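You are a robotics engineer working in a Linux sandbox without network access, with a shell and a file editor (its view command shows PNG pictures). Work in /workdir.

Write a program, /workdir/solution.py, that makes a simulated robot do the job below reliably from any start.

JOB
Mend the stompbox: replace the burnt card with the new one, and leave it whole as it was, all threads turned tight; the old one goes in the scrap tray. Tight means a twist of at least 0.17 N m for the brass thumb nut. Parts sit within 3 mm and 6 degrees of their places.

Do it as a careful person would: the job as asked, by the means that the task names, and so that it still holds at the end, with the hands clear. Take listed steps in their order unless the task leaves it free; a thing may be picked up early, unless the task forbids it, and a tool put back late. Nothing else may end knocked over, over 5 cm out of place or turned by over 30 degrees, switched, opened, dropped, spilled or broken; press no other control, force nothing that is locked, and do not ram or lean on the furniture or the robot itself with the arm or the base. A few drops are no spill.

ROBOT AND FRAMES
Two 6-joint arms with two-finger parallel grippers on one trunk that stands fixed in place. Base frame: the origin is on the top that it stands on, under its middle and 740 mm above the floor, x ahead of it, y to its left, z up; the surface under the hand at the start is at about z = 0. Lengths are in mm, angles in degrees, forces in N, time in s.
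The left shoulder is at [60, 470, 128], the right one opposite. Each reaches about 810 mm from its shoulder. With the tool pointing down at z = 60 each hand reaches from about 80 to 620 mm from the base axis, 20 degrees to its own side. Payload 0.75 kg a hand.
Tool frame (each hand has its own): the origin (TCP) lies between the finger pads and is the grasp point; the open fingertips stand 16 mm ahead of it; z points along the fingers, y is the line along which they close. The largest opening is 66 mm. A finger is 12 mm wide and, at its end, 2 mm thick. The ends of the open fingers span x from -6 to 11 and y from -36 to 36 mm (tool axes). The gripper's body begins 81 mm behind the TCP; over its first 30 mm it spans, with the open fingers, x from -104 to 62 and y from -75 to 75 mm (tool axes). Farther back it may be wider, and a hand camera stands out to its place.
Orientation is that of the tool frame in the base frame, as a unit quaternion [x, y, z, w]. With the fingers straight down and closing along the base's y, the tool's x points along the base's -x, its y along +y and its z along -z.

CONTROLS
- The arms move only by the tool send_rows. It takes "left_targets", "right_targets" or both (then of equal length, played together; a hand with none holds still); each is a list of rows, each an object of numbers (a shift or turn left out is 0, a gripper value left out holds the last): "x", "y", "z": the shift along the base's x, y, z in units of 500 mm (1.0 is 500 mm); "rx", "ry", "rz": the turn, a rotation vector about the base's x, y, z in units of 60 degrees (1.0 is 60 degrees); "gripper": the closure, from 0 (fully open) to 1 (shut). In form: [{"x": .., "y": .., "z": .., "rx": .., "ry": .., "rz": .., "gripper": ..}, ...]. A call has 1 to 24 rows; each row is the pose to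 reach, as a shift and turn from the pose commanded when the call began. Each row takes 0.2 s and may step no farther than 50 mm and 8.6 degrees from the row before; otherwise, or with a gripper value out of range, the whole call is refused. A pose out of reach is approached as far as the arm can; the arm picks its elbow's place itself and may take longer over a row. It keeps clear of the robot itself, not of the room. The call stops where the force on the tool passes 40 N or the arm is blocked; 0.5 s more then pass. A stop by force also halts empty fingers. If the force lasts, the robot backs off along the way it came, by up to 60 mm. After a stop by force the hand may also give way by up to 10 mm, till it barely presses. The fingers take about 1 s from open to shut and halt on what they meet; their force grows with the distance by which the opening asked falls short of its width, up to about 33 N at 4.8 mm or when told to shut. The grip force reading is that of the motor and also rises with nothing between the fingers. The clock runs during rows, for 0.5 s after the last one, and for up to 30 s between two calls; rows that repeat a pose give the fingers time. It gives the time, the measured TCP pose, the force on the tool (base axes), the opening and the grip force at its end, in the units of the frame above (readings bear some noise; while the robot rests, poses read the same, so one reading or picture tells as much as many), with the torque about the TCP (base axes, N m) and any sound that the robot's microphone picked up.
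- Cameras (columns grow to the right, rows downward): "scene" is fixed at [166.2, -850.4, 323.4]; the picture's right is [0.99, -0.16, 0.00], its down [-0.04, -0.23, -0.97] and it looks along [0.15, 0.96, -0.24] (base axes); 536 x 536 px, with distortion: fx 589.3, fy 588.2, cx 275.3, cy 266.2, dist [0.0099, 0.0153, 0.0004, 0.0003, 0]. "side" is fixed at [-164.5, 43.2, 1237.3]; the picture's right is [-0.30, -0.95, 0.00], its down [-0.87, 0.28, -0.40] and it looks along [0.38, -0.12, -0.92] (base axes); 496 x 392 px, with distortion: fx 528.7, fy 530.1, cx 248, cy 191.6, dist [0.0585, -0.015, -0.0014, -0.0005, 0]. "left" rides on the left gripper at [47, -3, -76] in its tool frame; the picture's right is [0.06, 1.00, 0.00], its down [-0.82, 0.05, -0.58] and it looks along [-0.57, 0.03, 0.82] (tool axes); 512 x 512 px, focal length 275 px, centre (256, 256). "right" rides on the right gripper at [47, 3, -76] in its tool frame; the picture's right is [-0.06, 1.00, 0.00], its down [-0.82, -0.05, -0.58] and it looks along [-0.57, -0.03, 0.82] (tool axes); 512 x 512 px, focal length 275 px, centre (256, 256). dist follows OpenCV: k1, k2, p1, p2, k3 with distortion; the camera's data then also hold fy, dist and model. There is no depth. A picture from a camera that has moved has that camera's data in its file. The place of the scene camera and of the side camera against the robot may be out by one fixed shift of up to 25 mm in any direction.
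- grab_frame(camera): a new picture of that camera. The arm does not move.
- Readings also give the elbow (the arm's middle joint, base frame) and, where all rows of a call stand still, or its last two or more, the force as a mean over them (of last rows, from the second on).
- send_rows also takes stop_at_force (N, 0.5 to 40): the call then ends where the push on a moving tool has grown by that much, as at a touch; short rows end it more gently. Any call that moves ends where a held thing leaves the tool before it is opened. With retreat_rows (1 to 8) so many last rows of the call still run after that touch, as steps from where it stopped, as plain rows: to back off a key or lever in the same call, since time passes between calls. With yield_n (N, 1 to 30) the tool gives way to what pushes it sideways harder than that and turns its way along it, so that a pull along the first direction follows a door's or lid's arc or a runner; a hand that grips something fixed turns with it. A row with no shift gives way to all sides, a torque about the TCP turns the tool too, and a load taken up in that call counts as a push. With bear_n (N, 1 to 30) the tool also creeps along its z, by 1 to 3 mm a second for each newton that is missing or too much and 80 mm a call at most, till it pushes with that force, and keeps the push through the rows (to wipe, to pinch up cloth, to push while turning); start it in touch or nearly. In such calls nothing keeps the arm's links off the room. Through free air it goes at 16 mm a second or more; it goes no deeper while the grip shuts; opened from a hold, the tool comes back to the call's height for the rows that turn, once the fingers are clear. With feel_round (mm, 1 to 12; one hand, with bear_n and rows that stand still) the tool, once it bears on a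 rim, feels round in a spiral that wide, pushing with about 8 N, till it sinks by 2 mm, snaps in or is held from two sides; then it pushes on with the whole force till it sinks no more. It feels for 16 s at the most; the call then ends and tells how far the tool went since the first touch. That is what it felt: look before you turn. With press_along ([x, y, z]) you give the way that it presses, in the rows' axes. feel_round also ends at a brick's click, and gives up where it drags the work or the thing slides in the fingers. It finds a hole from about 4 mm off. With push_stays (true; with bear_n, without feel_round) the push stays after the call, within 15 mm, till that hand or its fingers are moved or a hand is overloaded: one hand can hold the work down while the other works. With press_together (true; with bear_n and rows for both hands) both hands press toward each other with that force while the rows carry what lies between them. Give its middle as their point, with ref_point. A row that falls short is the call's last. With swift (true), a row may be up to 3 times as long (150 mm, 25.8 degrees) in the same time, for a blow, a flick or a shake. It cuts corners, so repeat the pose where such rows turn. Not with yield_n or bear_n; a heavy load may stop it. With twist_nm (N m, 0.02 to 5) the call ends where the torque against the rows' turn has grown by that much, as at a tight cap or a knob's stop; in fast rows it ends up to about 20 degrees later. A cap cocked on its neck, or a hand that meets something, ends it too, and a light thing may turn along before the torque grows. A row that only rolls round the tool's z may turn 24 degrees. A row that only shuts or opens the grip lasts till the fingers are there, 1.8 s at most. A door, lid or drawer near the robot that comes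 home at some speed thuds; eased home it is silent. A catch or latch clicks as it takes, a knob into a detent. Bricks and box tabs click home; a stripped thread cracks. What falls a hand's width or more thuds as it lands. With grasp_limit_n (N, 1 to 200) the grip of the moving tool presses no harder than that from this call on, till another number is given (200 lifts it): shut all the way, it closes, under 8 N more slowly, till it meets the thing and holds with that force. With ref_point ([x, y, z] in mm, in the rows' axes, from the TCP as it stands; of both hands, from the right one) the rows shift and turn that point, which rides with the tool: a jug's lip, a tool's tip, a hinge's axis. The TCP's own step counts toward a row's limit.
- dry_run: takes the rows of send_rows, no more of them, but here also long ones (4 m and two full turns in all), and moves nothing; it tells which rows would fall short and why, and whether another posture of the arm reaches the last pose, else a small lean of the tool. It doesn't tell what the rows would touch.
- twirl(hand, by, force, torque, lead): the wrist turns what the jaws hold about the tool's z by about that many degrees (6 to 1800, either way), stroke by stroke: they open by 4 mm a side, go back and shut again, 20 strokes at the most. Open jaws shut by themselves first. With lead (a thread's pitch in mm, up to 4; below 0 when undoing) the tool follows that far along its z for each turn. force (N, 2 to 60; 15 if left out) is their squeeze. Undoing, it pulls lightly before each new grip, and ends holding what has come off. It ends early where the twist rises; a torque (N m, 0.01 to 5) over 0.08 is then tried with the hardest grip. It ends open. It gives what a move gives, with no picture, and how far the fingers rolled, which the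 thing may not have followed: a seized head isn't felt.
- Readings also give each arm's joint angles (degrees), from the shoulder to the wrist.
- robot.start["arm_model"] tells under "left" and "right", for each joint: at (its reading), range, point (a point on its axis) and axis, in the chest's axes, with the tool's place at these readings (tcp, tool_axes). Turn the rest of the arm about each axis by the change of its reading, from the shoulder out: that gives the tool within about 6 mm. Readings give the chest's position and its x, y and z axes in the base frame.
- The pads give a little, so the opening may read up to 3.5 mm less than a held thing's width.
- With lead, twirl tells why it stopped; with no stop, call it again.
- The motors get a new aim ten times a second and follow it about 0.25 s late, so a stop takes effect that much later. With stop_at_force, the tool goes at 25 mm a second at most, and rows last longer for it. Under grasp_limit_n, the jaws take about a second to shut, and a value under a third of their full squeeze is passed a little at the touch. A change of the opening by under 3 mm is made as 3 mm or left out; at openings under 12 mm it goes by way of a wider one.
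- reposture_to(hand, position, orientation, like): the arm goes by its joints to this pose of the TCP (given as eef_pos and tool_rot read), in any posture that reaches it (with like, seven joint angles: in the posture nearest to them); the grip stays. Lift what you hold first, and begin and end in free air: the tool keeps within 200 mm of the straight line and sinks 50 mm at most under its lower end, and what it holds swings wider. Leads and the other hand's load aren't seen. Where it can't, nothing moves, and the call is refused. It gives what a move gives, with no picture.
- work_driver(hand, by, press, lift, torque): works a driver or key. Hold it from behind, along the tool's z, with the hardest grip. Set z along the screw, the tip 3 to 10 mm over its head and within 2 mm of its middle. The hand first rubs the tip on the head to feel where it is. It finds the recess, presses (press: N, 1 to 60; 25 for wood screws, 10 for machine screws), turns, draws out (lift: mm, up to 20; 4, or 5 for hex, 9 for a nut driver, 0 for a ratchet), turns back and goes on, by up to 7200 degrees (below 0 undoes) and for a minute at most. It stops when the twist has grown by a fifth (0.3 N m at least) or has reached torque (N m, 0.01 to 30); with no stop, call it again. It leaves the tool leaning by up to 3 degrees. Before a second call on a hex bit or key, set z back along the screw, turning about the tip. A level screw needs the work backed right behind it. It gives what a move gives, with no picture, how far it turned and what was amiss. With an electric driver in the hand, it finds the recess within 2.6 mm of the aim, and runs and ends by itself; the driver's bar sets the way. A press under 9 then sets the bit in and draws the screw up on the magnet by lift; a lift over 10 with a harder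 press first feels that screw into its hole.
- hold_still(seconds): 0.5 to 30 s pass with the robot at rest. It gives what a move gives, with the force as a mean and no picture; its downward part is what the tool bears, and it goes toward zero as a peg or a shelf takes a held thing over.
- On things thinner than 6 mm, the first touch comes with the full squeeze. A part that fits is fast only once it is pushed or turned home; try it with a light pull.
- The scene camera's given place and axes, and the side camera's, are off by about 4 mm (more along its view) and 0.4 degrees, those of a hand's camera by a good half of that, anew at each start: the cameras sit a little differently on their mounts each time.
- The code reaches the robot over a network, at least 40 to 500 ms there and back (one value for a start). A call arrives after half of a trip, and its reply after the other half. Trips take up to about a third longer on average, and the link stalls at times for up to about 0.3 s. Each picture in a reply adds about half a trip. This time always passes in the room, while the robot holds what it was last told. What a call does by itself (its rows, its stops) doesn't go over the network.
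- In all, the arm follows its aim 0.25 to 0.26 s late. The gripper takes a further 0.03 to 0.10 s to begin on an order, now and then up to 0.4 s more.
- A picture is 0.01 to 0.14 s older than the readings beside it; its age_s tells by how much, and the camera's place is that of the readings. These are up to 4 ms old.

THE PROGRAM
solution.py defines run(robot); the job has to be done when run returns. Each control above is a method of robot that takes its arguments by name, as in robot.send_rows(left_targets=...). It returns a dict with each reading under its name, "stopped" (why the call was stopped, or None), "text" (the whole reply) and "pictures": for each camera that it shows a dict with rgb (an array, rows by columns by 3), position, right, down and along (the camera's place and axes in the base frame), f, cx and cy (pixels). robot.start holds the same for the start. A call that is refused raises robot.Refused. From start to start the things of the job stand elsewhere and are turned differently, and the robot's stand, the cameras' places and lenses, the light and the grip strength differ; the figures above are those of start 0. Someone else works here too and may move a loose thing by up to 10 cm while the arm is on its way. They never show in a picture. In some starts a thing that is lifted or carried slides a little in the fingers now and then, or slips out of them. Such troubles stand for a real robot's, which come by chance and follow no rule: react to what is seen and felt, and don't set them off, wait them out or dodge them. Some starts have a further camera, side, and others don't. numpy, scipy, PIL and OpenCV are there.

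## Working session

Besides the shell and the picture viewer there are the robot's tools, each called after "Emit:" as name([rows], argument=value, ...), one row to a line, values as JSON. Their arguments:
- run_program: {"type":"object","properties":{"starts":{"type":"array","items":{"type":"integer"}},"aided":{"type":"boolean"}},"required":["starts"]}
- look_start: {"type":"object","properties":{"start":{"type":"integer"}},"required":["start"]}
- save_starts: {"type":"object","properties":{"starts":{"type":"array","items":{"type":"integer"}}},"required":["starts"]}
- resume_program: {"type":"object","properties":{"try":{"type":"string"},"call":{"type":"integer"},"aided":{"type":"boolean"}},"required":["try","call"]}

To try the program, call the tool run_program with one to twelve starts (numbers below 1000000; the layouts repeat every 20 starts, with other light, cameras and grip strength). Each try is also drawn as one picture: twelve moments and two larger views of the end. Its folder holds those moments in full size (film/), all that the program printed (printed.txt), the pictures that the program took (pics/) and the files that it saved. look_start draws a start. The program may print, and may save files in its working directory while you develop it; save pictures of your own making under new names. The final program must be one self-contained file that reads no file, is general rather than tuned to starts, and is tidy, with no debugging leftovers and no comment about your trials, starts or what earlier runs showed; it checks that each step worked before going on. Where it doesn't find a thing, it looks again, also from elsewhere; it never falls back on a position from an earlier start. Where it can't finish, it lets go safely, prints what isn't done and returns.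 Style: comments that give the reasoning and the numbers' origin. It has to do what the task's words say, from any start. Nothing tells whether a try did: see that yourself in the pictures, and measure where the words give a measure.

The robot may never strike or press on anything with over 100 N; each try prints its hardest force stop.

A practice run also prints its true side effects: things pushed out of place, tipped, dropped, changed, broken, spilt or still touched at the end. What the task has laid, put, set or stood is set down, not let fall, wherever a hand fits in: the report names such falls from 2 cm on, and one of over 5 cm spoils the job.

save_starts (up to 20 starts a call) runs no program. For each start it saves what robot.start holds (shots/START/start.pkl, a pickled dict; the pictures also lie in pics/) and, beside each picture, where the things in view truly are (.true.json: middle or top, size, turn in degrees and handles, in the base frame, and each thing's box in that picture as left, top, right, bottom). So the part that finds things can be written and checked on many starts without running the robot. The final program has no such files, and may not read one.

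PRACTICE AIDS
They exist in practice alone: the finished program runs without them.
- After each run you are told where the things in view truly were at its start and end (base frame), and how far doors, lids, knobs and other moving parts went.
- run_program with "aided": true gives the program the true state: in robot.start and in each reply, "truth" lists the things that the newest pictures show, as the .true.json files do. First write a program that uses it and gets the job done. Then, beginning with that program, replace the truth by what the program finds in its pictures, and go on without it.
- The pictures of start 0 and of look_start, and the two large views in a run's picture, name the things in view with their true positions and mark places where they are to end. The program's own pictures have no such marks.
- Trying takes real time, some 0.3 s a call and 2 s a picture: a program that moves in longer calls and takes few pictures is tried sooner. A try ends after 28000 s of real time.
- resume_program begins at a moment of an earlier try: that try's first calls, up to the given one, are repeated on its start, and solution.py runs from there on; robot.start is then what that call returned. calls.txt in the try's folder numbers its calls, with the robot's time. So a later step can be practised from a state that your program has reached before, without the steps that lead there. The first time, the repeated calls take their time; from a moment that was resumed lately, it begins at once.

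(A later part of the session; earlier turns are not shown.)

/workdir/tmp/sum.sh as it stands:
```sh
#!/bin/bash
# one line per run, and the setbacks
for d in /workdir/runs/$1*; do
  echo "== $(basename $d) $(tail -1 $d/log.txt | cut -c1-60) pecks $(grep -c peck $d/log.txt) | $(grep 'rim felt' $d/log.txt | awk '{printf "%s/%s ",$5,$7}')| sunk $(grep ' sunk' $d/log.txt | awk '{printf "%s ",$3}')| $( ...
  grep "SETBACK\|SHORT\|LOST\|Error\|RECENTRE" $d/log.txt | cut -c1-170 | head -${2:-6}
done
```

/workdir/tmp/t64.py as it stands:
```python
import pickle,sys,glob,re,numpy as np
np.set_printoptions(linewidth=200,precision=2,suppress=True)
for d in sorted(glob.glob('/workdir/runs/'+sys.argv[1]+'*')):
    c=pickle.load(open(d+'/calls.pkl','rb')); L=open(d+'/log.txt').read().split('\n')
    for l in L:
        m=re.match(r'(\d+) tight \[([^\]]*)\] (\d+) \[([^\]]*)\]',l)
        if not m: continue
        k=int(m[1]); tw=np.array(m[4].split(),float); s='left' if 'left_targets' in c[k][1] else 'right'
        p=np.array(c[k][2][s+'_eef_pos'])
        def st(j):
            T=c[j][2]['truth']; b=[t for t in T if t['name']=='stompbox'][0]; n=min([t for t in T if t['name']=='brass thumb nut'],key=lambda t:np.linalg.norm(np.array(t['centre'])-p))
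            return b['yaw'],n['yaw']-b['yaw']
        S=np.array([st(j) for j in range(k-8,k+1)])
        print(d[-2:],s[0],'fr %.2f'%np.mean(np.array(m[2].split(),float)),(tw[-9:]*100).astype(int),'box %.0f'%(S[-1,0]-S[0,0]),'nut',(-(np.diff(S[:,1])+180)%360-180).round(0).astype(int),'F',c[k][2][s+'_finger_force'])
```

Emit:
run_program(starts=[150,151,154,155,156,157,158,159,161,169,172,173], aided=true)

```text
start 150: the program ran to its end; ended at 1244 s after 587 calls; force stops 0; side effects: none; picture: runs/051_start150/film.png
truly, at the start (base frame, mm): stompbox middle [217.0, -1.0, 29.0], turned -97.0 degrees; stompbox cover middle [250.0, -5.0, 28.0], turned -97.0 degrees; new card middle [308.0, 236.0, 22.0], turned -102.0 degrees; brass thumb nut middle [257.0, 50.0, 55.0], turned -97.0 degrees; brass thumb nut middle [242.0, -61.0, 55.0], turned -97.0 degrees; scrap tray top [292.0, -204.0, 4.0], turned -74.0 degrees; scrap tray middle [292.0, -204.0, 13.0], turned -74.0 degrees; spares board middle [296.0, 239.0, 8.0], turned -102.0 degrees; stompbox leaflet middle [573.0, 27.0, 133.0], turned -96.0 degrees; red synth plug middle [270.0, 455.0, 7.0], turned -90.0 degrees; red synth lead middle [386.0, 468.0, 2.0]; blue synth plug middle [270.0, -456.0, 7.0], turned -90.0 degrees; red synth plug middle [270.0, 480.0, 7.0], turned -90.0 degrees; blue synth lead middle [386.0, -468.0, 2.0]; blue synth plug middle [270.0, -481.0, 7.0], turned -90.0 degrees; yellow synth lead middle [386.0, 514.0, 2.0]
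truly, at the end (base frame, mm): stompbox middle [215.0, 0.0, 29.0], turned -98.0 degrees; stompbox cover middle [247.0, -4.0, 28.0], turned -98.0 degrees; new card middle [248.0, -5.0, 22.0], turned -99.0 degrees; brass thumb nut middle [256.0, 51.0, 55.0], turned 93.0 degrees; brass thumb nut middle [240.0, -60.0, 55.0], turned 121.0 degrees; burnt card middle [291.0, -201.0, 17.0], turned -73.0 degrees; scrap tray top [292.0, -204.0, 4.0], turned -74.0 degrees; spares board middle [296.0, 239.0, 8.0], turned -102.0 degrees; blue synth plug middle [270.0, -456.0, 7.0], turned -90.0 degrees; red synth plug middle [270.0, 455.0, 7.0], turned -90.0 degrees; scrap tray middle [292.0, -204.0, 13.0], turned -74.0 degrees; blue synth plug middle [270.0, -481.0, 7.0], turned -90.0 degrees; red synth plug middle [270.0, 480.0, 7.0], turned -90.0 degrees; green synth plug middle [270.0, -502.0, 7.0], turned -90.0 degrees; green synth plug middle [270.0, -527.0, 7.0], turned -90.0 degrees; white synth plug middle [270.0, -548.0, 7.0], turned -90.0 degrees
Setback: the thumb nut slipped out of the fingers.
The stompbox is mended.

start 151: the program ran to its end; ended at 959 s after 546 calls; force stops 0; side effects: none; picture: runs/051_start151/film.png
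truly, at the start (base frame, mm): stompbox middle [340.0, -27.0, 29.0], turned -66.0 degrees; stompbox cover middle [370.0, -14.0, 28.0], turned -66.0 degrees; new card middle [305.0, 166.0, 22.0], turned -115.0 degrees; brass thumb nut middle [347.0, 37.0, 55.0], turned -66.0 degrees; brass thumb nut middle [393.0, -65.0, 55.0], turned -66.0 degrees; scrap tray top [312.0, -237.0, 4.0], turned -96.0 degrees; spares board middle [294.0, 171.0, 8.0], turned -115.0 degrees; scrap tray middle [312.0, -237.0, 13.0], turned -96.0 degrees; stompbox leaflet middle [590.0, -42.0, 133.0], turned -84.0 degrees; red synth lead middle [386.0, 418.0, 2.0]; yellow synth lead middle [386.0, 464.0, 2.0]; blue synth plug middle [270.0, -506.0, 7.0], turned -90.0 degrees
truly, at the end (base frame, mm): stompbox middle [329.0, -37.0, 29.0], turned -66.0 degrees; stompbox cover middle [360.0, -23.0, 28.0], turned -66.0 degrees; new card middle [359.0, -24.0, 22.0], turned -66.0 degrees; brass thumb nut middle [336.0, 28.0, 55.0], turned 149.0 degrees; brass thumb nut middle [382.0, -75.0, 55.0], turned 142.0 degrees; burnt card middle [313.0, -238.0, 17.0], turned -95.0 degrees; scrap tray top [312.0, -237.0, 4.0], turned -96.0 degrees; scrap tray middle [312.0, -237.0, 13.0], turned -96.0 degrees; spares board middle [294.0, 171.0, 8.0], turned -115.0 degrees; blue synth plug middle [270.0, -506.0, 7.0], turned -90.0 degrees; blue synth plug middle [270.0, -531.0, 7.0], turned -90.0 degrees; green synth plug middle [270.0, -552.0, 7.0], turned -90.0 degrees; green synth plug middle [270.0, -577.0, 7.0], turned -90.0 degrees; blue synth lead middle [386.0, -518.0, 2.0]; white synth plug middle [270.0, -598.0, 7.0], turned -90.0 degrees; green synth lead middle [386.0, -564.0, 2.0]
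The stompbox is mended.

start 154: the program ran to its end; ended at 1132 s after 593 calls; force stops 0; side effects: none; picture: runs/051_start154/film.png
truly, at the start (base frame, mm): stompbox middle [229.0, 8.0, 29.0], turned -158.0 degrees; stompbox cover middle [241.0, -23.0, 28.0], turned -158.0 degrees; new card middle [303.0, 211.0, 22.0], turned -83.0 degrees; brass thumb nut middle [293.0, -2.0, 55.0], turned -158.0 degrees; brass thumb nut middle [189.0, -44.0, 55.0], turned -158.0 degrees; scrap tray top [306.0, -233.0, 4.0], turned -102.0 degrees; scrap tray middle [306.0, -233.0, 13.0], turned -102.0 degrees; spares board middle [291.0, 209.0, 8.0], turned -83.0 degrees; stompbox leaflet middle [575.0, -10.0, 133.0], turned -95.0 degrees; blue synth plug middle [270.0, -456.0, 7.0], turned -90.0 degrees; blue synth lead middle [386.0, -468.0, 2.0]; blue synth plug middle [270.0, -481.0, 7.0], turned -90.0 degrees; green synth plug middle [270.0, -502.0, 7.0], turned -90.0 degrees; green synth lead middle [386.0, -514.0, 2.0]; green synth plug middle [270.0, -527.0, 7.0], turned -90.0 degrees; red synth plug middle [270.0, 455.0, 7.0], turned -90.0 degrees
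truly, at the end (base frame, mm): stompbox middle [226.0, 14.0, 29.0], turned -159.0 degrees; stompbox cover middle [236.0, -16.0, 28.0], turned -159.0 degrees; new card middle [237.0, -17.0, 22.0], turned -159.0 degrees; brass thumb nut middle [290.0, 2.0, 55.0], turned -53.0 degrees; brass thumb nut middle [185.0, -37.0, 55.0], turned 52.0 degrees; burnt card middle [308.0, -230.0, 17.0], turned -102.0 degrees; scrap tray top [306.0, -232.0, 4.0], turned -102.0 degrees; blue synth plug middle [270.0, -456.0, 7.0], turned -90.0 degrees; scrap tray middle [306.0, -232.0, 13.0], turned -102.0 degrees; spares board middle [291.0, 209.0, 8.0], turned -83.0 degrees; red synth plug middle [270.0, 455.0, 7.0], turned -90.0 degrees; blue synth plug middle [270.0, -481.0, 7.0], turned -90.0 degrees; red synth plug middle [270.0, 480.0, 7.0], turned -90.0 degrees; green synth plug middle [270.0, -502.0, 7.0], turned -90.0 degrees; green synth plug middle [270.0, -527.0, 7.0], turned -90.0 degrees; white synth plug middle [270.0, -548.0, 7.0], turned -90.0 degrees
The stompbox is mended.

start 155: the program ran to its end; ended at 1150 s after 567 calls; force stops 0; side effects: none; picture: runs/051_start155/film.png
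truly, at the start (base frame, mm): stompbox middle [312.0, 25.0, 29.0], turned -122.0 degrees; stompbox cover middle [340.0, 8.0, 28.0], turned -122.0 degrees; new card middle [296.0, 227.0, 22.0], turned -98.0 degrees; brass thumb nut middle [370.0, 56.0, 55.0], turned -122.0 degrees; brass thumb nut middle [311.0, -40.0, 55.0], turned -122.0 degrees; scrap tray top [295.0, -219.0, 4.0], turned -97.0 degrees; spares board middle [284.0, 229.0, 8.0], turned -98.0 degrees; scrap tray middle [295.0, -219.0, 13.0], turned -97.0 degrees; stompbox leaflet middle [563.0, 24.0, 133.0], turned -92.0 degrees; red synth plug middle [270.0, 455.0, 7.0], turned -90.0 degrees; red synth lead middle [386.0, 468.0, 2.0]; red synth plug middle [270.0, 480.0, 7.0], turned -90.0 degrees; yellow synth plug middle [270.0, 502.0, 7.0], turned -90.0 degrees; yellow synth lead middle [386.0, 514.0, 2.0]; yellow synth plug middle [270.0, 526.0, 7.0], turned -90.0 degrees; purple synth plug middle [270.0, 548.0, 7.0], turned -90.0 degrees
truly, at the end (base frame, mm): stompbox middle [309.0, 30.0, 29.0], turned -121.0 degrees; stompbox cover middle [338.0, 13.0, 28.0], turned -121.0 degrees; new card middle [337.0, 13.0, 22.0], turned -121.0 degrees; brass thumb nut middle [366.0, 61.0, 55.0], turned 92.0 degrees; brass thumb nut middle [308.0, -35.0, 55.0], turned 68.0 degrees; burnt card middle [295.0, -218.0, 17.0], turned -100.0 degrees; scrap tray top [295.0, -219.0, 4.0], turned -97.0 degrees; spares board middle [284.0, 229.0, 8.0], turned -98.0 degrees; blue synth plug middle [270.0, -456.0, 7.0], turned -90.0 degrees; scrap tray middle [295.0, -219.0, 13.0], turned -97.0 degrees; red synth plug middle [270.0, 455.0, 7.0], turned -90.0 degrees; blue synth plug middle [270.0, -481.0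, 7.0], turned -90.0 degrees; red synth plug middle [270.0, 480.0, 7.0], turned -90.0 degrees; green synth plug middle [270.0, -502.0, 7.0], turned -90.0 degrees; yellow synth plug middle [270.0, 502.0, 7.0], turned -90.0 degrees; green synth plug middle [270.0, -527.0, 7.0], turned -90.0 degrees
The stompbox is mended.

start 156: the program ran to its end; ended at 1070 s after 538 calls; force stops 0; side effects: none; picture: runs/051_start156/film.png
truly, at the start (base frame, mm): stompbox middle [186.0, 14.0, 29.0], turned -52.0 degrees; stompbox cover middle [211.0, 35.0, 28.0], turned -52.0 degrees; new card middle [294.0, 211.0, 22.0], turned -88.0 degrees; brass thumb nut middle [177.0, 79.0, 55.0], turned -52.0 degrees; brass thumb nut middle [246.0, -9.0, 55.0], turned -52.0 degrees; scrap tray top [307.0, -187.0, 4.0], turned -70.0 degrees; scrap tray middle [307.0, -187.0, 13.0], turned -70.0 degrees; spares board middle [282.0, 210.0, 8.0], turned -88.0 degrees; stompbox leaflet middle [573.0, 17.0, 133.0], turned -78.0 degrees; blue synth plug middle [270.0, -456.0, 7.0], turned -90.0 degrees; red synth plug middle [270.0, 455.0, 7.0], turned -90.0 degrees; blue synth lead middle [386.0, -468.0, 2.0]; blue synth plug middle [270.0, -481.0, 7.0], turned -90.0 degrees; red synth plug middle [270.0, 480.0, 7.0], turned -90.0 degrees; red synth lead middle [386.0, 468.0, 2.0]; green synth plug middle [270.0, -502.0, 7.0], turned -90.0 degrees
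truly, at the end (base frame, mm): stompbox middle [185.0, 15.0, 29.0], turned -50.0 degrees; stompbox cover middle [210.0, 36.0, 28.0], turned -50.0 degrees; new card middle [210.0, 37.0, 22.0], turned -50.0 degrees; brass thumb nut middle [175.0, 79.0, 55.0], turned 147.0 degrees; brass thumb nut middle [246.0, -6.0, 55.0], turned 154.0 degrees; burnt card middle [308.0, -187.0, 17.0], turned -72.0 degrees; scrap tray top [307.0, -187.0, 4.0], turned -70.0 degrees; red synth plug middle [270.0, 455.0, 7.0], turned -90.0 degrees; spares board middle [282.0, 210.0, 8.0], turned -88.0 degrees; blue synth plug middle [270.0, -456.0, 7.0], turned -90.0 degrees; red synth plug middle [270.0, 480.0, 7.0], turned -90.0 degrees; blue synth plug middle [270.0, -481.0, 7.0], turned -90.0 degrees; scrap tray middle [307.0, -187.0, 13.0], turned -70.0 degrees; yellow synth plug middle [270.0, 502.0, 7.0], turned -90.0 degrees; green synth plug middle [270.0, -502.0, 7.0], turned -90.0 degrees; yellow synth plug middle [270.0, 526.0, 7.0], turned -90.0 degrees
The stompbox is mended.

start 157: the program ran to its end; ended at 1096 s after 554 calls; force stops 0; side effects: none; picture: runs/051_start157/film.png
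truly, at the start (base frame, mm): stompbox middle [184.0, 3.0, 29.0], turned -38.0 degrees; stompbox cover middle [204.0, 29.0, 28.0], turned -38.0 degrees; new card middle [297.0, 223.0, 22.0], turned -97.0 degrees; brass thumb nut middle [160.0, 64.0, 55.0], turned -38.0 degrees; brass thumb nut middle [248.0, -6.0, 55.0], turned -38.0 degrees; scrap tray top [294.0, -209.0, 4.0], turned -93.0 degrees; scrap tray middle [294.0, -209.0, 13.0], turned -93.0 degrees; spares board middle [286.0, 224.0, 8.0], turned -97.0 degrees; stompbox leaflet middle [561.0, -31.0, 133.0], turned -105.0 degrees; blue synth plug middle [270.0, -456.0, 7.0], turned -90.0 degrees; red synth plug middle [270.0, 455.0, 7.0], turned -90.0 degrees; blue synth lead middle [386.0, -468.0, 2.0]; red synth lead middle [386.0, 468.0, 2.0]; blue synth plug middle [270.0, -481.0, 7.0], turned -90.0 degrees; red synth plug middle [270.0, 480.0, 7.0], turned -90.0 degrees; green synth plug middle [270.0, -502.0, 7.0], turned -90.0 degrees
truly, at the end (base frame, mm): stompbox middle [182.0, -5.0, 29.0], turned -40.0 degrees; stompbox cover middle [203.0, 20.0, 28.0], turned -41.0 degrees; new card middle [203.0, 20.0, 22.0], turned -41.0 degrees; brass thumb nut middle [161.0, 57.0, 55.0], turned 150.0 degrees; brass thumb nut middle [246.0, -16.0, 55.0], turned 178.0 degrees; burnt card middle [294.0, -209.0, 17.0], turned -90.0 degrees; scrap tray top [294.0, -209.0, 4.0], turned -93.0 degrees; spares board middle [285.0, 224.0, 8.0], turned -97.0 degrees; red synth plug middle [270.0, 455.0, 7.0], turned -90.0 degrees; scrap tray middle [294.0, -209.0, 13.0], turned -93.0 degrees; blue synth plug middle [270.0, -456.0, 7.0], turned -90.0 degrees; red synth plug middle [270.0, 480.0, 7.0],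 turned -90.0 degrees; blue synth plug middle [270.0, -481.0, 7.0], turned -90.0 degrees; yellow synth plug middle [270.0, 502.0, 7.0], turned -90.0 degrees; green synth plug middle [270.0, -502.0, 7.0], turned -90.0 degrees; yellow synth plug middle [270.0, 526.0, 7.0], turned -90.0 degrees
The stompbox is mended.

start 158: the program ran to its end; ended at 1232 s after 574 calls; force stops 0; side effects: none; picture: runs/051_start158/film.png
truly, at the start (base frame, mm): stompbox middle [223.0, -3.0, 29.0], turned -142.0 degrees; stompbox cover middle [243.0, -29.0, 28.0], turned -142.0 degrees; new card middle [306.0, 227.0, 22.0], turned -80.0 degrees; brass thumb nut middle [287.0, 5.0, 55.0], turned -142.0 degrees; brass thumb nut middle [199.0, -63.0, 55.0], turned -142.0 degrees; scrap tray top [313.0, -223.0, 4.0], turned -66.0 degrees; spares board middle [294.0, 225.0, 8.0], turned -80.0 degrees; scrap tray middle [313.0, -223.0, 13.0], turned -66.0 degrees; stompbox leaflet middle [566.0, 28.0, 133.0], turned -89.0 degrees; blue synth plug middle [270.0, -456.0, 7.0], turned -90.0 degrees; red synth plug middle [270.0, 455.0, 7.0], turned -90.0 degrees; blue synth plug middle [270.0, -481.0, 7.0], turned -90.0 degrees; blue synth lead middle [386.0, -468.0, 2.0]; red synth lead middle [386.0, 468.0, 2.0]; red synth plug middle [270.0, 480.0, 7.0], turned -90.0 degrees; yellow synth plug middle [270.0, 502.0, 7.0], turned -90.0 degrees
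truly, at the end (base frame, mm): stompbox middle [230.0, 6.0, 29.0], turned -144.0 degrees; stompbox cover middle [250.0, -20.0, 28.0], turned -144.0 degrees; new card middle [249.0, -21.0, 22.0], turned -144.0 degrees; brass thumb nut middle [294.0, 12.0, 55.0], turned 59.0 degrees; brass thumb nut middle [203.0, -53.0, 55.0], turned 48.0 degrees; burnt card middle [314.0, -224.0, 17.0], turned -67.0 degrees; scrap tray top [313.0, -223.0, 4.0], turned -66.0 degrees; spares board middle [294.0, 225.0, 8.0], turned -80.0 degrees; red synth plug middle [270.0, 455.0, 7.0], turned -90.0 degrees; scrap tray middle [313.0, -223.0, 13.0], turned -66.0 degrees; blue synth plug middle [270.0, -456.0, 7.0], turned -90.0 degrees; red synth plug middle [270.0, 480.0, 7.0], turned -90.0 degrees; blue synth plug middle [270.0, -481.0, 7.0], turned -90.0 degrees; yellow synth plug middle [270.0, 502.0, 7.0], turned -90.0 degrees; green synth plug middle [270.0, -502.0, 7.0], turned -90.0 degrees; yellow synth plug middle [270.0, 526.0, 7.0], turned -90.0 degrees
The stompbox is mended.

start 159: the program ran to its end; ended at 1071 s after 579 calls; force stops 0; side effects: none; picture: runs/051_start159/film.png
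truly, at the start (base frame, mm): stompbox middle [270.0, -26.0, 29.0], turned -105.0 degrees; stompbox cover middle [302.0, -35.0, 28.0], turned -105.0 degrees; new card middle [312.0, 208.0, 22.0], turned -118.0 degrees; brass thumb nut middle [316.0, 19.0, 55.0], turned -105.0 degrees; brass thumb nut middle [287.0, -89.0, 55.0], turned -105.0 degrees; scrap tray top [285.0, -206.0, 4.0], turned -92.0 degrees; spares board middle [302.0, 214.0, 8.0], turned -118.0 degrees; scrap tray middle [285.0, -206.0, 13.0], turned -92.0 degrees; stompbox leaflet middle [565.0, -8.0, 133.0], turned -89.0 degrees; red synth lead middle [386.0, 468.0, 2.0]; blue synth plug middle [270.0, -456.0, 7.0], turned -90.0 degrees; blue synth lead middle [386.0, -468.0, 2.0]; blue synth plug middle [270.0, -481.0, 7.0], turned -90.0 degrees; green synth plug middle [270.0, -502.0, 7.0], turned -90.0 degrees
truly, at the end (base frame, mm): stompbox middle [267.0, -24.0, 29.0], turned -106.0 degrees; stompbox cover middle [299.0, -32.0, 28.0], turned -106.0 degrees; new card middle [298.0, -33.0, 22.0], turned -106.0 degrees; brass thumb nut middle [314.0, 21.0, 55.0], turned 91.0 degrees; brass thumb nut middle [283.0, -87.0, 55.0], turned 95.0 degrees; burnt card middle [286.0, -204.0, 17.0], turned -92.0 degrees; scrap tray top [285.0, -206.0, 4.0], turned -92.0 degrees; blue synth plug middle [270.0, -456.0, 7.0], turned -90.0 degrees; scrap tray middle [285.0, -206.0, 13.0], turned -92.0 degrees; spares board middle [302.0, 214.0, 8.0], turned -118.0 degrees; blue synth plug middle [270.0, -481.0, 7.0], turned -90.0 degrees; green synth plug middle [270.0, -502.0, 7.0], turned -90.0 degrees; green synth plug middle [270.0, -527.0, 7.0], turned -90.0 degrees; white synth plug middle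 [270.0, -548.0, 7.0], turned -90.0 degrees; blue synth lead middle [386.0, -468.0, 2.0]; white synth plug middle [270.0, -573.0, 7.0], turned -90.0 degrees
The stompbox is mended.

start 161: the program ran to its end; ended at 1066 s after 591 calls; force stops 0; side effects: none; picture: runs/051_start161/film.png
truly, at the start (base frame, mm): stompbox middle [396.0, 21.0, 29.0], turned -98.0 degrees; stompbox cover middle [428.0, 16.0, 28.0], turned -98.0 degrees; new card middle [353.0, 229.0, 22.0], turned -91.0 degrees; brass thumb nut middle [436.0, 72.0, 55.0], turned -98.0 degrees; brass thumb nut middle [421.0, -39.0, 55.0], turned -98.0 degrees; scrap tray top [348.0, -203.0, 4.0], turned -80.0 degrees; scrap tray middle [348.0, -203.0, 13.0], turned -80.0 degrees; spares board middle [341.0, 229.0, 8.0], turned -91.0 degrees; stompbox leaflet middle [616.0, 0.0, 133.0], turned -80.0 degrees; red synth plug middle [320.0, 455.0, 7.0], turned -90.0 degrees; blue synth plug middle [320.0, -456.0, 7.0], turned -90.0 degrees; red synth plug middle [320.0, 480.0, 7.0], turned -90.0 degrees; blue synth plug middle [320.0, -481.0, 7.0], turned -90.0 degrees; red synth lead middle [436.0, 468.0, 2.0]; yellow synth plug middle [320.0, 502.0, 7.0], turned -90.0 degrees; blue synth lead middle [436.0, -468.0, 2.0]
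truly, at the end (base frame, mm): stompbox middle [397.0, 24.0, 29.0], turned -96.0 degrees; stompbox cover middle [430.0, 20.0, 28.0], turned -96.0 degrees; new card middle [430.0, 21.0, 22.0], turned -96.0 degrees; brass thumb nut middle [435.0, 77.0, 55.0], turned 107.0 degrees; brass thumb nut middle [424.0, -35.0, 55.0], turned 92.0 degrees; burnt card middle [352.0, -202.0, 17.0], turned -79.0 degrees; scrap tray top [348.0, -203.0, 4.0], turned -80.0 degrees; spares board middle [340.0, 229.0, 8.0], turned -91.0 degrees; red synth plug middle [320.0, 455.0, 7.0], turned -90.0 degrees; blue synth plug middle [320.0, -456.0, 7.0], turned -90.0 degrees; red synth plug middle [320.0, 480.0, 7.0], turned -90.0 degrees; blue synth plug middle [320.0, -481.0, 7.0], turned -90.0 degrees; scrap tray middle [348.0, -203.0, 13.0], turned -80.0 degrees; yellow synth plug middle [320.0, 502.0, 7.0], turned -90.0 degrees; green synth plug middle [320.0, -502.0, 7.0], turned -90.0 degrees; yellow synth plug middle [320.0, 526.0, 7.0], turned -90.0 degrees
The stompbox is mended.

start 169: the program ran to its end; ended at 1092 s after 563 calls; force stops 0; side effects: none; picture: runs/051_start169/film.png
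truly, at the start (base frame, mm): stompbox middle [239.0, 29.0, 29.0], turned -125.0 degrees; stompbox cover middle [266.0, 10.0, 28.0], turned -125.0 degrees; new card middle [360.0, 213.0, 22.0], turned -87.0 degrees; brass thumb nut middle [299.0, 55.0, 55.0], turned -125.0 degrees; brass thumb nut middle [234.0, -36.0, 55.0], turned -125.0 degrees; scrap tray top [360.0, -227.0, 4.0], turned -89.0 degrees; spares board middle [348.0, 212.0, 8.0], turned -87.0 degrees; scrap tray middle [360.0, -227.0, 13.0], turned -89.0 degrees; red synth plug middle [320.0, 455.0, 7.0], turned -90.0 degrees; red synth plug middle [320.0, 480.0, 7.0], turned -90.0 degrees; red synth lead middle [436.0, 468.0, 2.0]; yellow synth plug middle [320.0, 502.0, 7.0], turned -90.0 degrees; stompbox leaflet middle [649.0, -9.0, 133.0], turned -93.0 degrees; yellow synth lead middle [436.0, 514.0, 2.0]; yellow synth plug middle [320.0, 526.0, 7.0], turned -90.0 degrees; blue synth plug middle [320.0, -456.0, 7.0], turned -90.0 degrees
truly, at the end (base frame, mm): stompbox middle [238.0, 36.0, 29.0], turned -127.0 degrees; stompbox cover middle [263.0, 16.0, 28.0], turned -128.0 degrees; new card middle [264.0, 16.0, 22.0], turned -128.0 degrees; brass thumb nut middle [298.0, 60.0, 55.0], turned 72.0 degrees; brass thumb nut middle [230.0, -29.0, 55.0], turned 72.0 degrees; burnt card middle [358.0, -232.0, 17.0], turned -90.0 degrees; scrap tray top [360.0, -227.0, 4.0], turned -89.0 degrees; red synth plug middle [320.0, 455.0, 7.0], turned -90.0 degrees; red synth plug middle [320.0, 480.0, 7.0], turned -90.0 degrees; blue synth plug middle [320.0, -456.0, 7.0], turned -90.0 degrees; spares board middle [348.0, 212.0, 8.0], turned -87.0 degrees; scrap tray middle [360.0, -227.0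, 13.0], turned -89.0 degrees; yellow synth plug middle [320.0, 502.0, 7.0], turned -90.0 degrees; blue synth plug middle [320.0, -481.0, 7.0], turned -90.0 degrees; green synth plug middle [320.0, -502.0, 7.0], turned -90.0 degrees; yellow synth plug middle [320.0, 526.0, 7.0], turned -90.0 degrees
The stompbox is mended.

start 172: the program ran to its end; ended at 1095 s after 589 calls; force stops 0; side effects: none; picture: runs/051_start172/film.png
truly, at the start (base frame, mm): stompbox middle [391.0, -18.0, 29.0], turned -97.0 degrees; stompbox cover middle [423.0, -22.0, 28.0], turned -97.0 degrees; new card middle [362.0, 165.0, 22.0], turned -96.0 degrees; brass thumb nut middle [430.0, 34.0, 55.0], turned -97.0 degrees; brass thumb nut middle [417.0, -77.0, 55.0], turned -97.0 degrees; scrap tray top [361.0, -231.0, 4.0], turned -107.0 degrees; spares board middle [350.0, 166.0, 8.0], turned -96.0 degrees; scrap tray middle [361.0, -231.0, 13.0], turned -107.0 degrees; red synth plug middle [320.0, 405.0, 7.0], turned -90.0 degrees; stompbox leaflet middle [614.0, -67.0, 133.0], turned -93.0 degrees; red synth plug middle [320.0, 430.0, 7.0], turned -90.0 degrees; red synth lead middle [436.0, 418.0, 2.0]; yellow synth plug middle [320.0, 452.0, 7.0], turned -90.0 degrees; blue synth plug middle [320.0, -506.0, 7.0], turned -90.0 degrees; yellow synth plug middle [320.0, 476.0, 7.0], turned -90.0 degrees; yellow synth lead middle [436.0, 464.0, 2.0]
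truly, at the end (base frame, mm): stompbox middle [389.0, -16.0, 29.0], turned -97.0 degrees; stompbox cover middle [422.0, -19.0, 28.0], turned -97.0 degrees; new card middle [422.0, -20.0, 22.0], turned -97.0 degrees; brass thumb nut middle [429.0, 36.0, 55.0], turned 107.0 degrees; brass thumb nut middle [415.0, -76.0, 55.0], turned 108.0 degrees; burnt card middle [359.0, -227.0, 17.0], turned -105.0 degrees; scrap tray top [361.0, -231.0, 4.0], turned -107.0 degrees; red synth plug middle [320.0, 405.0, 7.0], turned -90.0 degrees; red synth plug middle [320.0, 430.0, 7.0], turned -90.0 degrees; yellow synth plug middle [320.0, 452.0, 7.0], turned -90.0 degrees; yellow synth plug middle [320.0, 476.0, 7.0], turned -90.0 degrees; scrap tray middle [361.0, -231.0, 13.0], turned -107.0 degrees; purple synth plug middle [320.0, 498.0, 7.0], turned -90.0 degrees; blue synth plug middle [320.0, -506.0, 7.0], turned -90.0 degrees; purple synth plug middle [320.0, 522.0, 7.0], turned -90.0 degrees; spares board middle [350.0, 166.0, 8.0], turned -96.0 degrees
The stompbox is mended.

start 173: the program ran to its end; ended at 1007 s after 573 calls; force stops 0; side effects: none; picture: runs/051_start173/film.png
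truly, at the start (base frame, mm): stompbox middle [359.0, 25.0, 29.0], turned -61.0 degrees; stompbox cover middle [388.0, 41.0, 28.0], turned -61.0 degrees; new card middle [306.0, 229.0, 22.0], turned -81.0 degrees; brass thumb nut middle [361.0, 90.0, 55.0], turned -61.0 degrees; brass thumb nut middle [415.0, -9.0, 55.0], turned -61.0 degrees; scrap tray top [313.0, -226.0, 4.0], turned -81.0 degrees; spares board middle [294.0, 227.0, 8.0], turned -81.0 degrees; scrap tray middle [313.0, -226.0, 13.0], turned -81.0 degrees; stompbox leaflet middle [590.0, -29.0, 133.0], turned -96.0 degrees; red synth plug middle [270.0, 455.0, 7.0], turned -90.0 degrees; red synth lead middle [386.0, 468.0, 2.0]; red synth plug middle [270.0, 480.0, 7.0], turned -90.0 degrees; yellow synth plug middle [270.0, 502.0, 7.0], turned -90.0 degrees; yellow synth lead middle [386.0, 514.0, 2.0]; blue synth plug middle [270.0, -456.0, 7.0], turned -90.0 degrees; blue synth lead middle [386.0, -468.0, 2.0]
truly, at the end (base frame, mm): stompbox middle [351.0, 23.0, 29.0], turned -64.0 degrees; stompbox cover middle [380.0, 37.0, 28.0], turned -65.0 degrees; new card middle [380.0, 37.0, 22.0], turned -64.0 degrees; brass thumb nut middle [355.0, 88.0, 55.0], turned 147.0 degrees; brass thumb nut middle [405.0, -13.0, 55.0], turned 121.0 degrees; burnt card middle [310.0, -230.0, 17.0], turned -81.0 degrees; scrap tray top [313.0, -226.0, 4.0], turned -81.0 degrees; red synth plug middle [270.0, 455.0, 7.0], turned -90.0 degrees; spares board middle [294.0, 227.0, 8.0], turned -81.0 degrees; blue synth plug middle [270.0, -456.0, 7.0], turned -90.0 degrees; scrap tray middle [313.0, -226.0, 13.0], turned -81.0 degrees; red synth plug middle [270.0, 480.0, 7.0], turned -90.0 degrees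; blue synth plug middle [270.0, -481.0, 7.0], turned -90.0 degrees; yellow synth plug middle [270.0, 502.0, 7.0], turned -90.0 degrees; green synth plug middle [270.0, -502.0, 7.0], turned -90.0 degrees; green synth plug middle [270.0, -527.0, 7.0], turned -90.0 degrees
Setback: the thumb nut slipped out of the fingers.
The stompbox is mended.
```

```bash
cd /workdir && bash tmp/sum.sh 051 4 && python tmp/t64.py 051 && grep -h "HEARD" runs/051*/log.txt | awk '{$1="";print}' | sort | uniq -c
```

```text
== 051_start150 587 ===== end cpu 37 t=1244 pecks 4 | 0.2/7 0.4/12 10.2/10 10.7/10 | sunk 6.8 11.6 4.1 4.2 | The stompbox is mended.
317 SHORT stopped in row 6 (left hand): the held thing left the tool; the commanded pose is now the measured one {}
319 SETBACK the thumb nut slipped out of the fingers
== 051_start151 546 ===== end cpu 27 t=959 pecks 4 | 6.6/7 13.4/12 11.4/10 10.4/10 | sunk 5.9 13.1 4.1 4.2 | The stompbox is mended.
== 051_start154 593 ===== end cpu 28 t=1131 pecks 5 | 6.1/7 0.1/12 11.1/10 11.6/10 | sunk 6.6 11.9 4.0 4.2 | The stompbox is mended.
91 RECENTRE [-3.3 -1.8]
== 051_start155 567 ===== end cpu 28 t=1150 pecks 4 | 6.2/7 0.3/12 10.2/10 11.2/10 | sunk 5.7 11.7 4.0 4.4 | The stompbox is mended.
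== 051_start156 538 ===== end cpu 30 t=1070 pecks 3 | 6.6/7 0.4/12 12.0/10 10.0/10 | sunk 6.2 11.6 4.1 4.3 | The stompbox is mended.
== 051_start157 554 ===== end cpu 29 t=1096 pecks 4 | 6.8/7 0.6/12 13.1/10 10.6/10 | sunk 6.4 11.4 4.1 3.9 | The stompbox is mended.
== 051_start158 574 ===== end cpu 28 t=1232 pecks 7 | 6.8/7 12.8/12 10.6/10 11.2/10 | sunk 6.5 12.9 3.8 4.3 | The stompbox is mended.
394 RECENTRE [3.2 1.6]
== 051_start159 579 ===== end cpu 31 t=1071 pecks 3 | 0.7/7 0.5/12 9.9/10 10.0/10 | sunk 6.3 11.5 4.0 4.3 | The stompbox is mended.
== 051_start161 591 ===== end cpu 28 t=1066 pecks 4 | 6.0/7 -0.5/12 12.3/10 10.2/10 | sunk 6.2 12.5 4.1 4.3 | The stompbox is mended.
== 051_start169 563 ===== end cpu 27 t=1092 pecks 2 | 0.1/7 -0.3/12 11.6/10 10.9/10 | sunk 6.9 12.3 4.0 4.2 | The stompbox is mended.
== 051_start172 589 ===== end cpu 28 t=1095 pecks 4 | 6.3/7 2.0/12 11.2/10 10.9/10 | sunk 6.0 10.0 4.3 4.0 | The stompbox is mended.
== 051_start173 573 ===== end cpu 41 t=1007 pecks 3 | 0.4/7 0.8/12 9.3/10 11.2/10 | sunk 6.6 11.2 4.4 4.1 | The stompbox is mended.
125 SHORT stopped in row 5 (right hand): the held thing left the tool; the commanded pose is now the measured one {}
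127 SETBACK the thumb nut slipped out of the fingers
50 l fr 0.10 [13 15 15  7 19 24 23 26 33] box 0 nut [3 3 3 3 2 3 2 1] F 33.1
50 r fr 0.09 [ 7 11 15 10 21 21 26 28 36] box 0 nut [3 3 3 3 2 3 2 2] F 32.6
51 l fr 0.09 [ 7 10 12 13 17 24 23 32 31] box -1 nut [3 3 3 3 2 3 2 1] F 33.4
51 r fr 0.10 [ 6  7  7 10 13 21 20 27 36] box 0 nut [3 3 3 3 3 3 2 3] F 33.2
54 l fr 0.09 [ 9  7 11 14 14 20 22 28 33] box 0 nut [3 3 3 3 2 3 1 3] F 32.7
54 l fr 0.07 [12 17 13 11 24 27 28 25 28] box -1 nut [ 0  1  0 -1  2  2  2  2] F 33.1
55 l fr 0.08 [10  8  5 14 16 22 22 26 34] box 0 nut [3 3 3 3 3 3 2 2] F 33.2
55 r fr 0.09 [ 6 13  2  4 16 20 23 30 35] box 0 nut [3 3 3 3 3 2 2 2] F 32.8
56 l fr 0.11 [14  9 12 13 15 22 24 27 38] box 0 nut [4 3 3 2 3 2 1 2] F 33.9
56 r fr 0.13 [ 3  4  7 16 16 21 23 25 36] box 0 nut [3 3 2 3 3 3 2 2] F 33.1
57 l fr 0.09 [ 7  8  7 12 18 18 19 28 34] box 0 nut [2 3 3 3 3 2 3 1] F 32.8
57 r fr 0.10 [ 5  4  7  9 11 21 23 24 36] box 0 nut [3 3 3 3 3 3 2 2] F 33.3
58 l fr 0.08 [ 8  6  9  9 17 21 21 32 36] box 0 nut [3 3 2 3 3 3 2 3] F 32.5
58 r fr 0.10 [ 4  6  8 20 18 25 22 28 42] box 0 nut [2 4 2 3 3 2 2 2] F 33.2
59 l fr 0.07 [ 9 11 12 18 20 24 27 28 34] box 0 nut [4 2 3 2 2 2 2 1] F 32.9
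59 r fr 0.10 [ 4  2  8  9 14 17 25 26 31] box 0 nut [3 3 3 3 3 2 3 1] F 33.0
61 l fr 0.09 [ 6  4  6 11 12 18 24 28 28] box 0 nut [3 4 2 3 3 3 2 2] F 33.1
61 r fr 0.11 [ 7  8 14 14 17 22 24 27 32] box 0 nut [3 3 3 3 3 2 2 2] F 32.5
69 l fr 0.08 [ 8  8 11 14 17 21 26 26 32] box -1 nut [3 3 3 3 3 3 1 1] F 31.9
69 l fr 0.09 [ 2  8  5  8  9 16 26 32 37] box 0 nut [3 2 4 2 4 2 3 2] F 32.2
72 l fr 0.09 [ 6  7 13  9 18 18 20 28 33] box -1 nut [3 3 3 3 3 2 2 1] F 33.2
72 r fr 0.11 [ 7  3  6  7 15 17 22 30 31] box 0 nut [3 3 3 3 3 2 3 3] F 33.7
73 l fr 0.10 [11  7 14 18 24 23 24 32 28] box -1 nut [2 3 3 3 2 1 2 2] F 33.1
73 r fr 0.11 [ 5  8 10 14 19 21 28 32 39] box 0 nut [3 3 3 3 3 3 2 2] F 33.2
     12  HEARD pop
     12  HEARD snap
```

```bash
cd /workdir && cat tmp/t64.py; grep " stroke\|tight\|sunk\|=====" runs/051_start154/log.txt | tail -26 | cut -c1-260
```

```text
import pickle,sys,glob,re,numpy as np
np.set_printoptions(linewidth=200,precision=2,suppress=True)
for d in sorted(glob.glob('/workdir/runs/'+sys.argv[1]+'*')):
    c=pickle.load(open(d+'/calls.pkl','rb')); L=open(d+'/log.txt').read().split('\n')
    for l in L:
        m=re.match(r'(\d+) tight \[([^\]]*)\] (\d+) \[([^\]]*)\]',l)
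        if not m: continue
        k=int(m[1]); tw=np.array(m[4].split(),float); s='left' if 'left_targets' in c[k][1] else 'right'
        p=np.array(c[k][2][s+'_eef_pos'])
        def st(j):
            T=c[j][2]['truth']; b=[t for t in T if t['name']=='stompbox'][0]; n=min([t for t in T if t['name']=='brass thumb nut'],key=lambda t:np.linalg.norm(np.array(t['centre'])-p))
            return b['yaw'],n['yaw']-b['yaw']
        S=np.array([st(j) for j in range(k-8,k+1)])
        print(d[-2:],s[0],'fr %.2f'%np.mean(np.array(m[2].split(),float)),(tw[-9:]*100).astype(int),'box %.0f'%(S[-1,0]-S[0,0]),'nut',(-(np.diff(S[:,1])+180)%360-180).round(0).astype(int),'F',c[k][2][s+'_finger_force'])
339 sunk 11.9
341 ===== put the cover back t=668
385 sunk 4.0 off axis [-0.42  0.04 -0.13 -0.09 -0.06 -0.  ]
392    stroke  [296.1   3.8  71.6] f [-0.6, 2.6, 0.7] tq -0.07 w 23.3 32.5 q6 -149.3 lag -0.55  stompbox 227,13,29/-158/0 brass thu 291,4,61/45/0 brass thu 155,109,9/76/0
398    stroke  [295.5   4.   71.3] f [-1.1, 2.3, 4.1] tq -0.13 w 23.3 33.1 q6 -149.9 lag -0.39  stompbox 227,13,29/-158/0 brass thu 291,3,60/105/0 brass thu 155,109,9/76/0
402    stroke  [296.2   2.1  70.2] f [1.6, -2.7, -0.2] tq -0.11 w 23.3 32.7 q6 -149.8 lag -0.49  stompbox 227,13,29/-159/0 brass thu 291,2,59/165/0 brass thu 155,109,9/76/0
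405    stroke  [295.1   3.5  70. ] f [-1.8, 0.9, 0.3] tq -0.14 w 23.3 33.0 q6 -150.2 lag -0.29  stompbox 227,13,29/-159/0 brass thu 291,3,58/-136/0 brass thu 155,109,9/76/0
408    stroke  [295.3   3.   71.3] f [1.8, -4.6, 1.0] tq -0.09 w 23.3 32.9 q6 -149.9 lag -0.43  stompbox 227,13,29/-159/0 brass thu 291,2,57/-76/0 brass thu 155,109,9/76/0
411    stroke  [294.3   3.9  69.1] f [-4.5, 7.1, -0.5] tq -0.12 w 23.5 32.9 q6 -150.0 lag -0.47  stompbox 227,13,29/-159/0 brass thu 291,3,57/-16/0 brass thu 155,109,9/76/0
414    stroke  [294.4   4.4  68.8] f [-3.8, 6.3, 0.0] tq -0.10 w 23.5 32.5 q6 -150.0 lag -0.46  stompbox 227,13,29/-158/0 brass thu 291,3,56/45/0 brass thu 155,109,9/76/0
459 tight [0.08 0.1  0.13 0.11 0.06 0.06 0.06 0.11 0.08] 34 [0.06 0.09 0.07 0.11 0.14 0.14 0.2  0.22 0.29 0.33]
459 tight  [294.9   4.   69.4] f [-3.8, 7.1, -1.4] tq -0.43 w 23.5 32.7 q6 21.5 lag -1.03  stompbox 227,13,29/-158/0 brass thu 291,3,55/-52/0 brass thu 155,109,9/76/0
460 ===== tighten the first nut t=886
510 sunk 4.2 off axis [ 0.13 -0.04  2.3  -0.12  0.18  0.  ]
517    stroke  [191.9 -38.   74.1] f [1.4, -5.5, 4.6] tq -0.16 w 24.0 33.5 q6 -149.2 lag -0.72  stompbox 227,13,29/-159/0 brass thu 291,3,55/-52/0 brass thu 187,-38,61/135/0
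523    stroke  [190.8 -37.1  71.3] f [-1.0, 2.7, 1.6] tq -0.10 w 24.0 32.8 q6 -149.4 lag -0.75  stompbox 227,13,29/-159/0 brass thu 291,3,55/-52/0 brass thu 187,-38,60/-166/0
528    stroke  [191.  -37.6  72. ] f [-1.8, 6.4, 0.6] tq -0.08 w 24.0 32.9 q6 -150.0 lag -0.34  stompbox 227,13,29/-159/0 brass thu 291,3,55/-52/0 brass thu 187,-38,59/-105/0
532    stroke  [191.1 -37.6  70.3] f [-2.4, 6.2, 0.1] tq -0.07 w 24.0 33.3 q6 -149.7 lag -0.57  stompbox 227,13,29/-159/0 brass thu 291,3,55/-52/0 brass thu 186,-38,58/-45/0
535    stroke  [190.8 -37.5  69. ] f [-0.1, -1.3, 0.1] tq -0.12 w 24.0 33.0 q6 -149.8 lag -0.78  stompbox 226,13,29/-159/0 brass thu 291,3,55/-52/0 brass thu 186,-38,57/17/0
538    stroke  [190.5 -37.3  68.5] f [-0.4, 5.1, 0.0] tq -0.11 w 24.0 33.4 q6 -149.9 lag -0.84  stompbox 226,13,29/-159/0 brass thu 291,3,55/-52/0 brass thu 186,-38,56/79/0
541    stroke  [190.3 -37.   68.6] f [-0.7, 1.9, -0.6] tq -0.11 w 23.8 32.5 q6 -150.3 lag -0.53  stompbox 226,13,29/-159/0 brass thu 291,3,55/-52/0 brass thu 186,-38,56/140/0
587 tight [0.03 0.07 0.05 0.06 0.11 0.1  0.06 0.1  0.06] 35 [0.04 0.12 0.17 0.13 0.11 0.24 0.27 0.28 0.25 0.28]
587 tight  [189.4 -36.4  69.5] f [-0.4, -3.2, 2.0] tq -0.35 w 23.3 33.1 q6 18.2 lag -0.79  stompbox 226,14,29/-159/0 brass thu 290,2,55/-53/0 brass thu 185,-37,55/52/0
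588 ===== tighten the second nut t=1120
592 ===== see that the burnt card is still in the tray t=1128
593 ===== end cpu 28 t=1131
```

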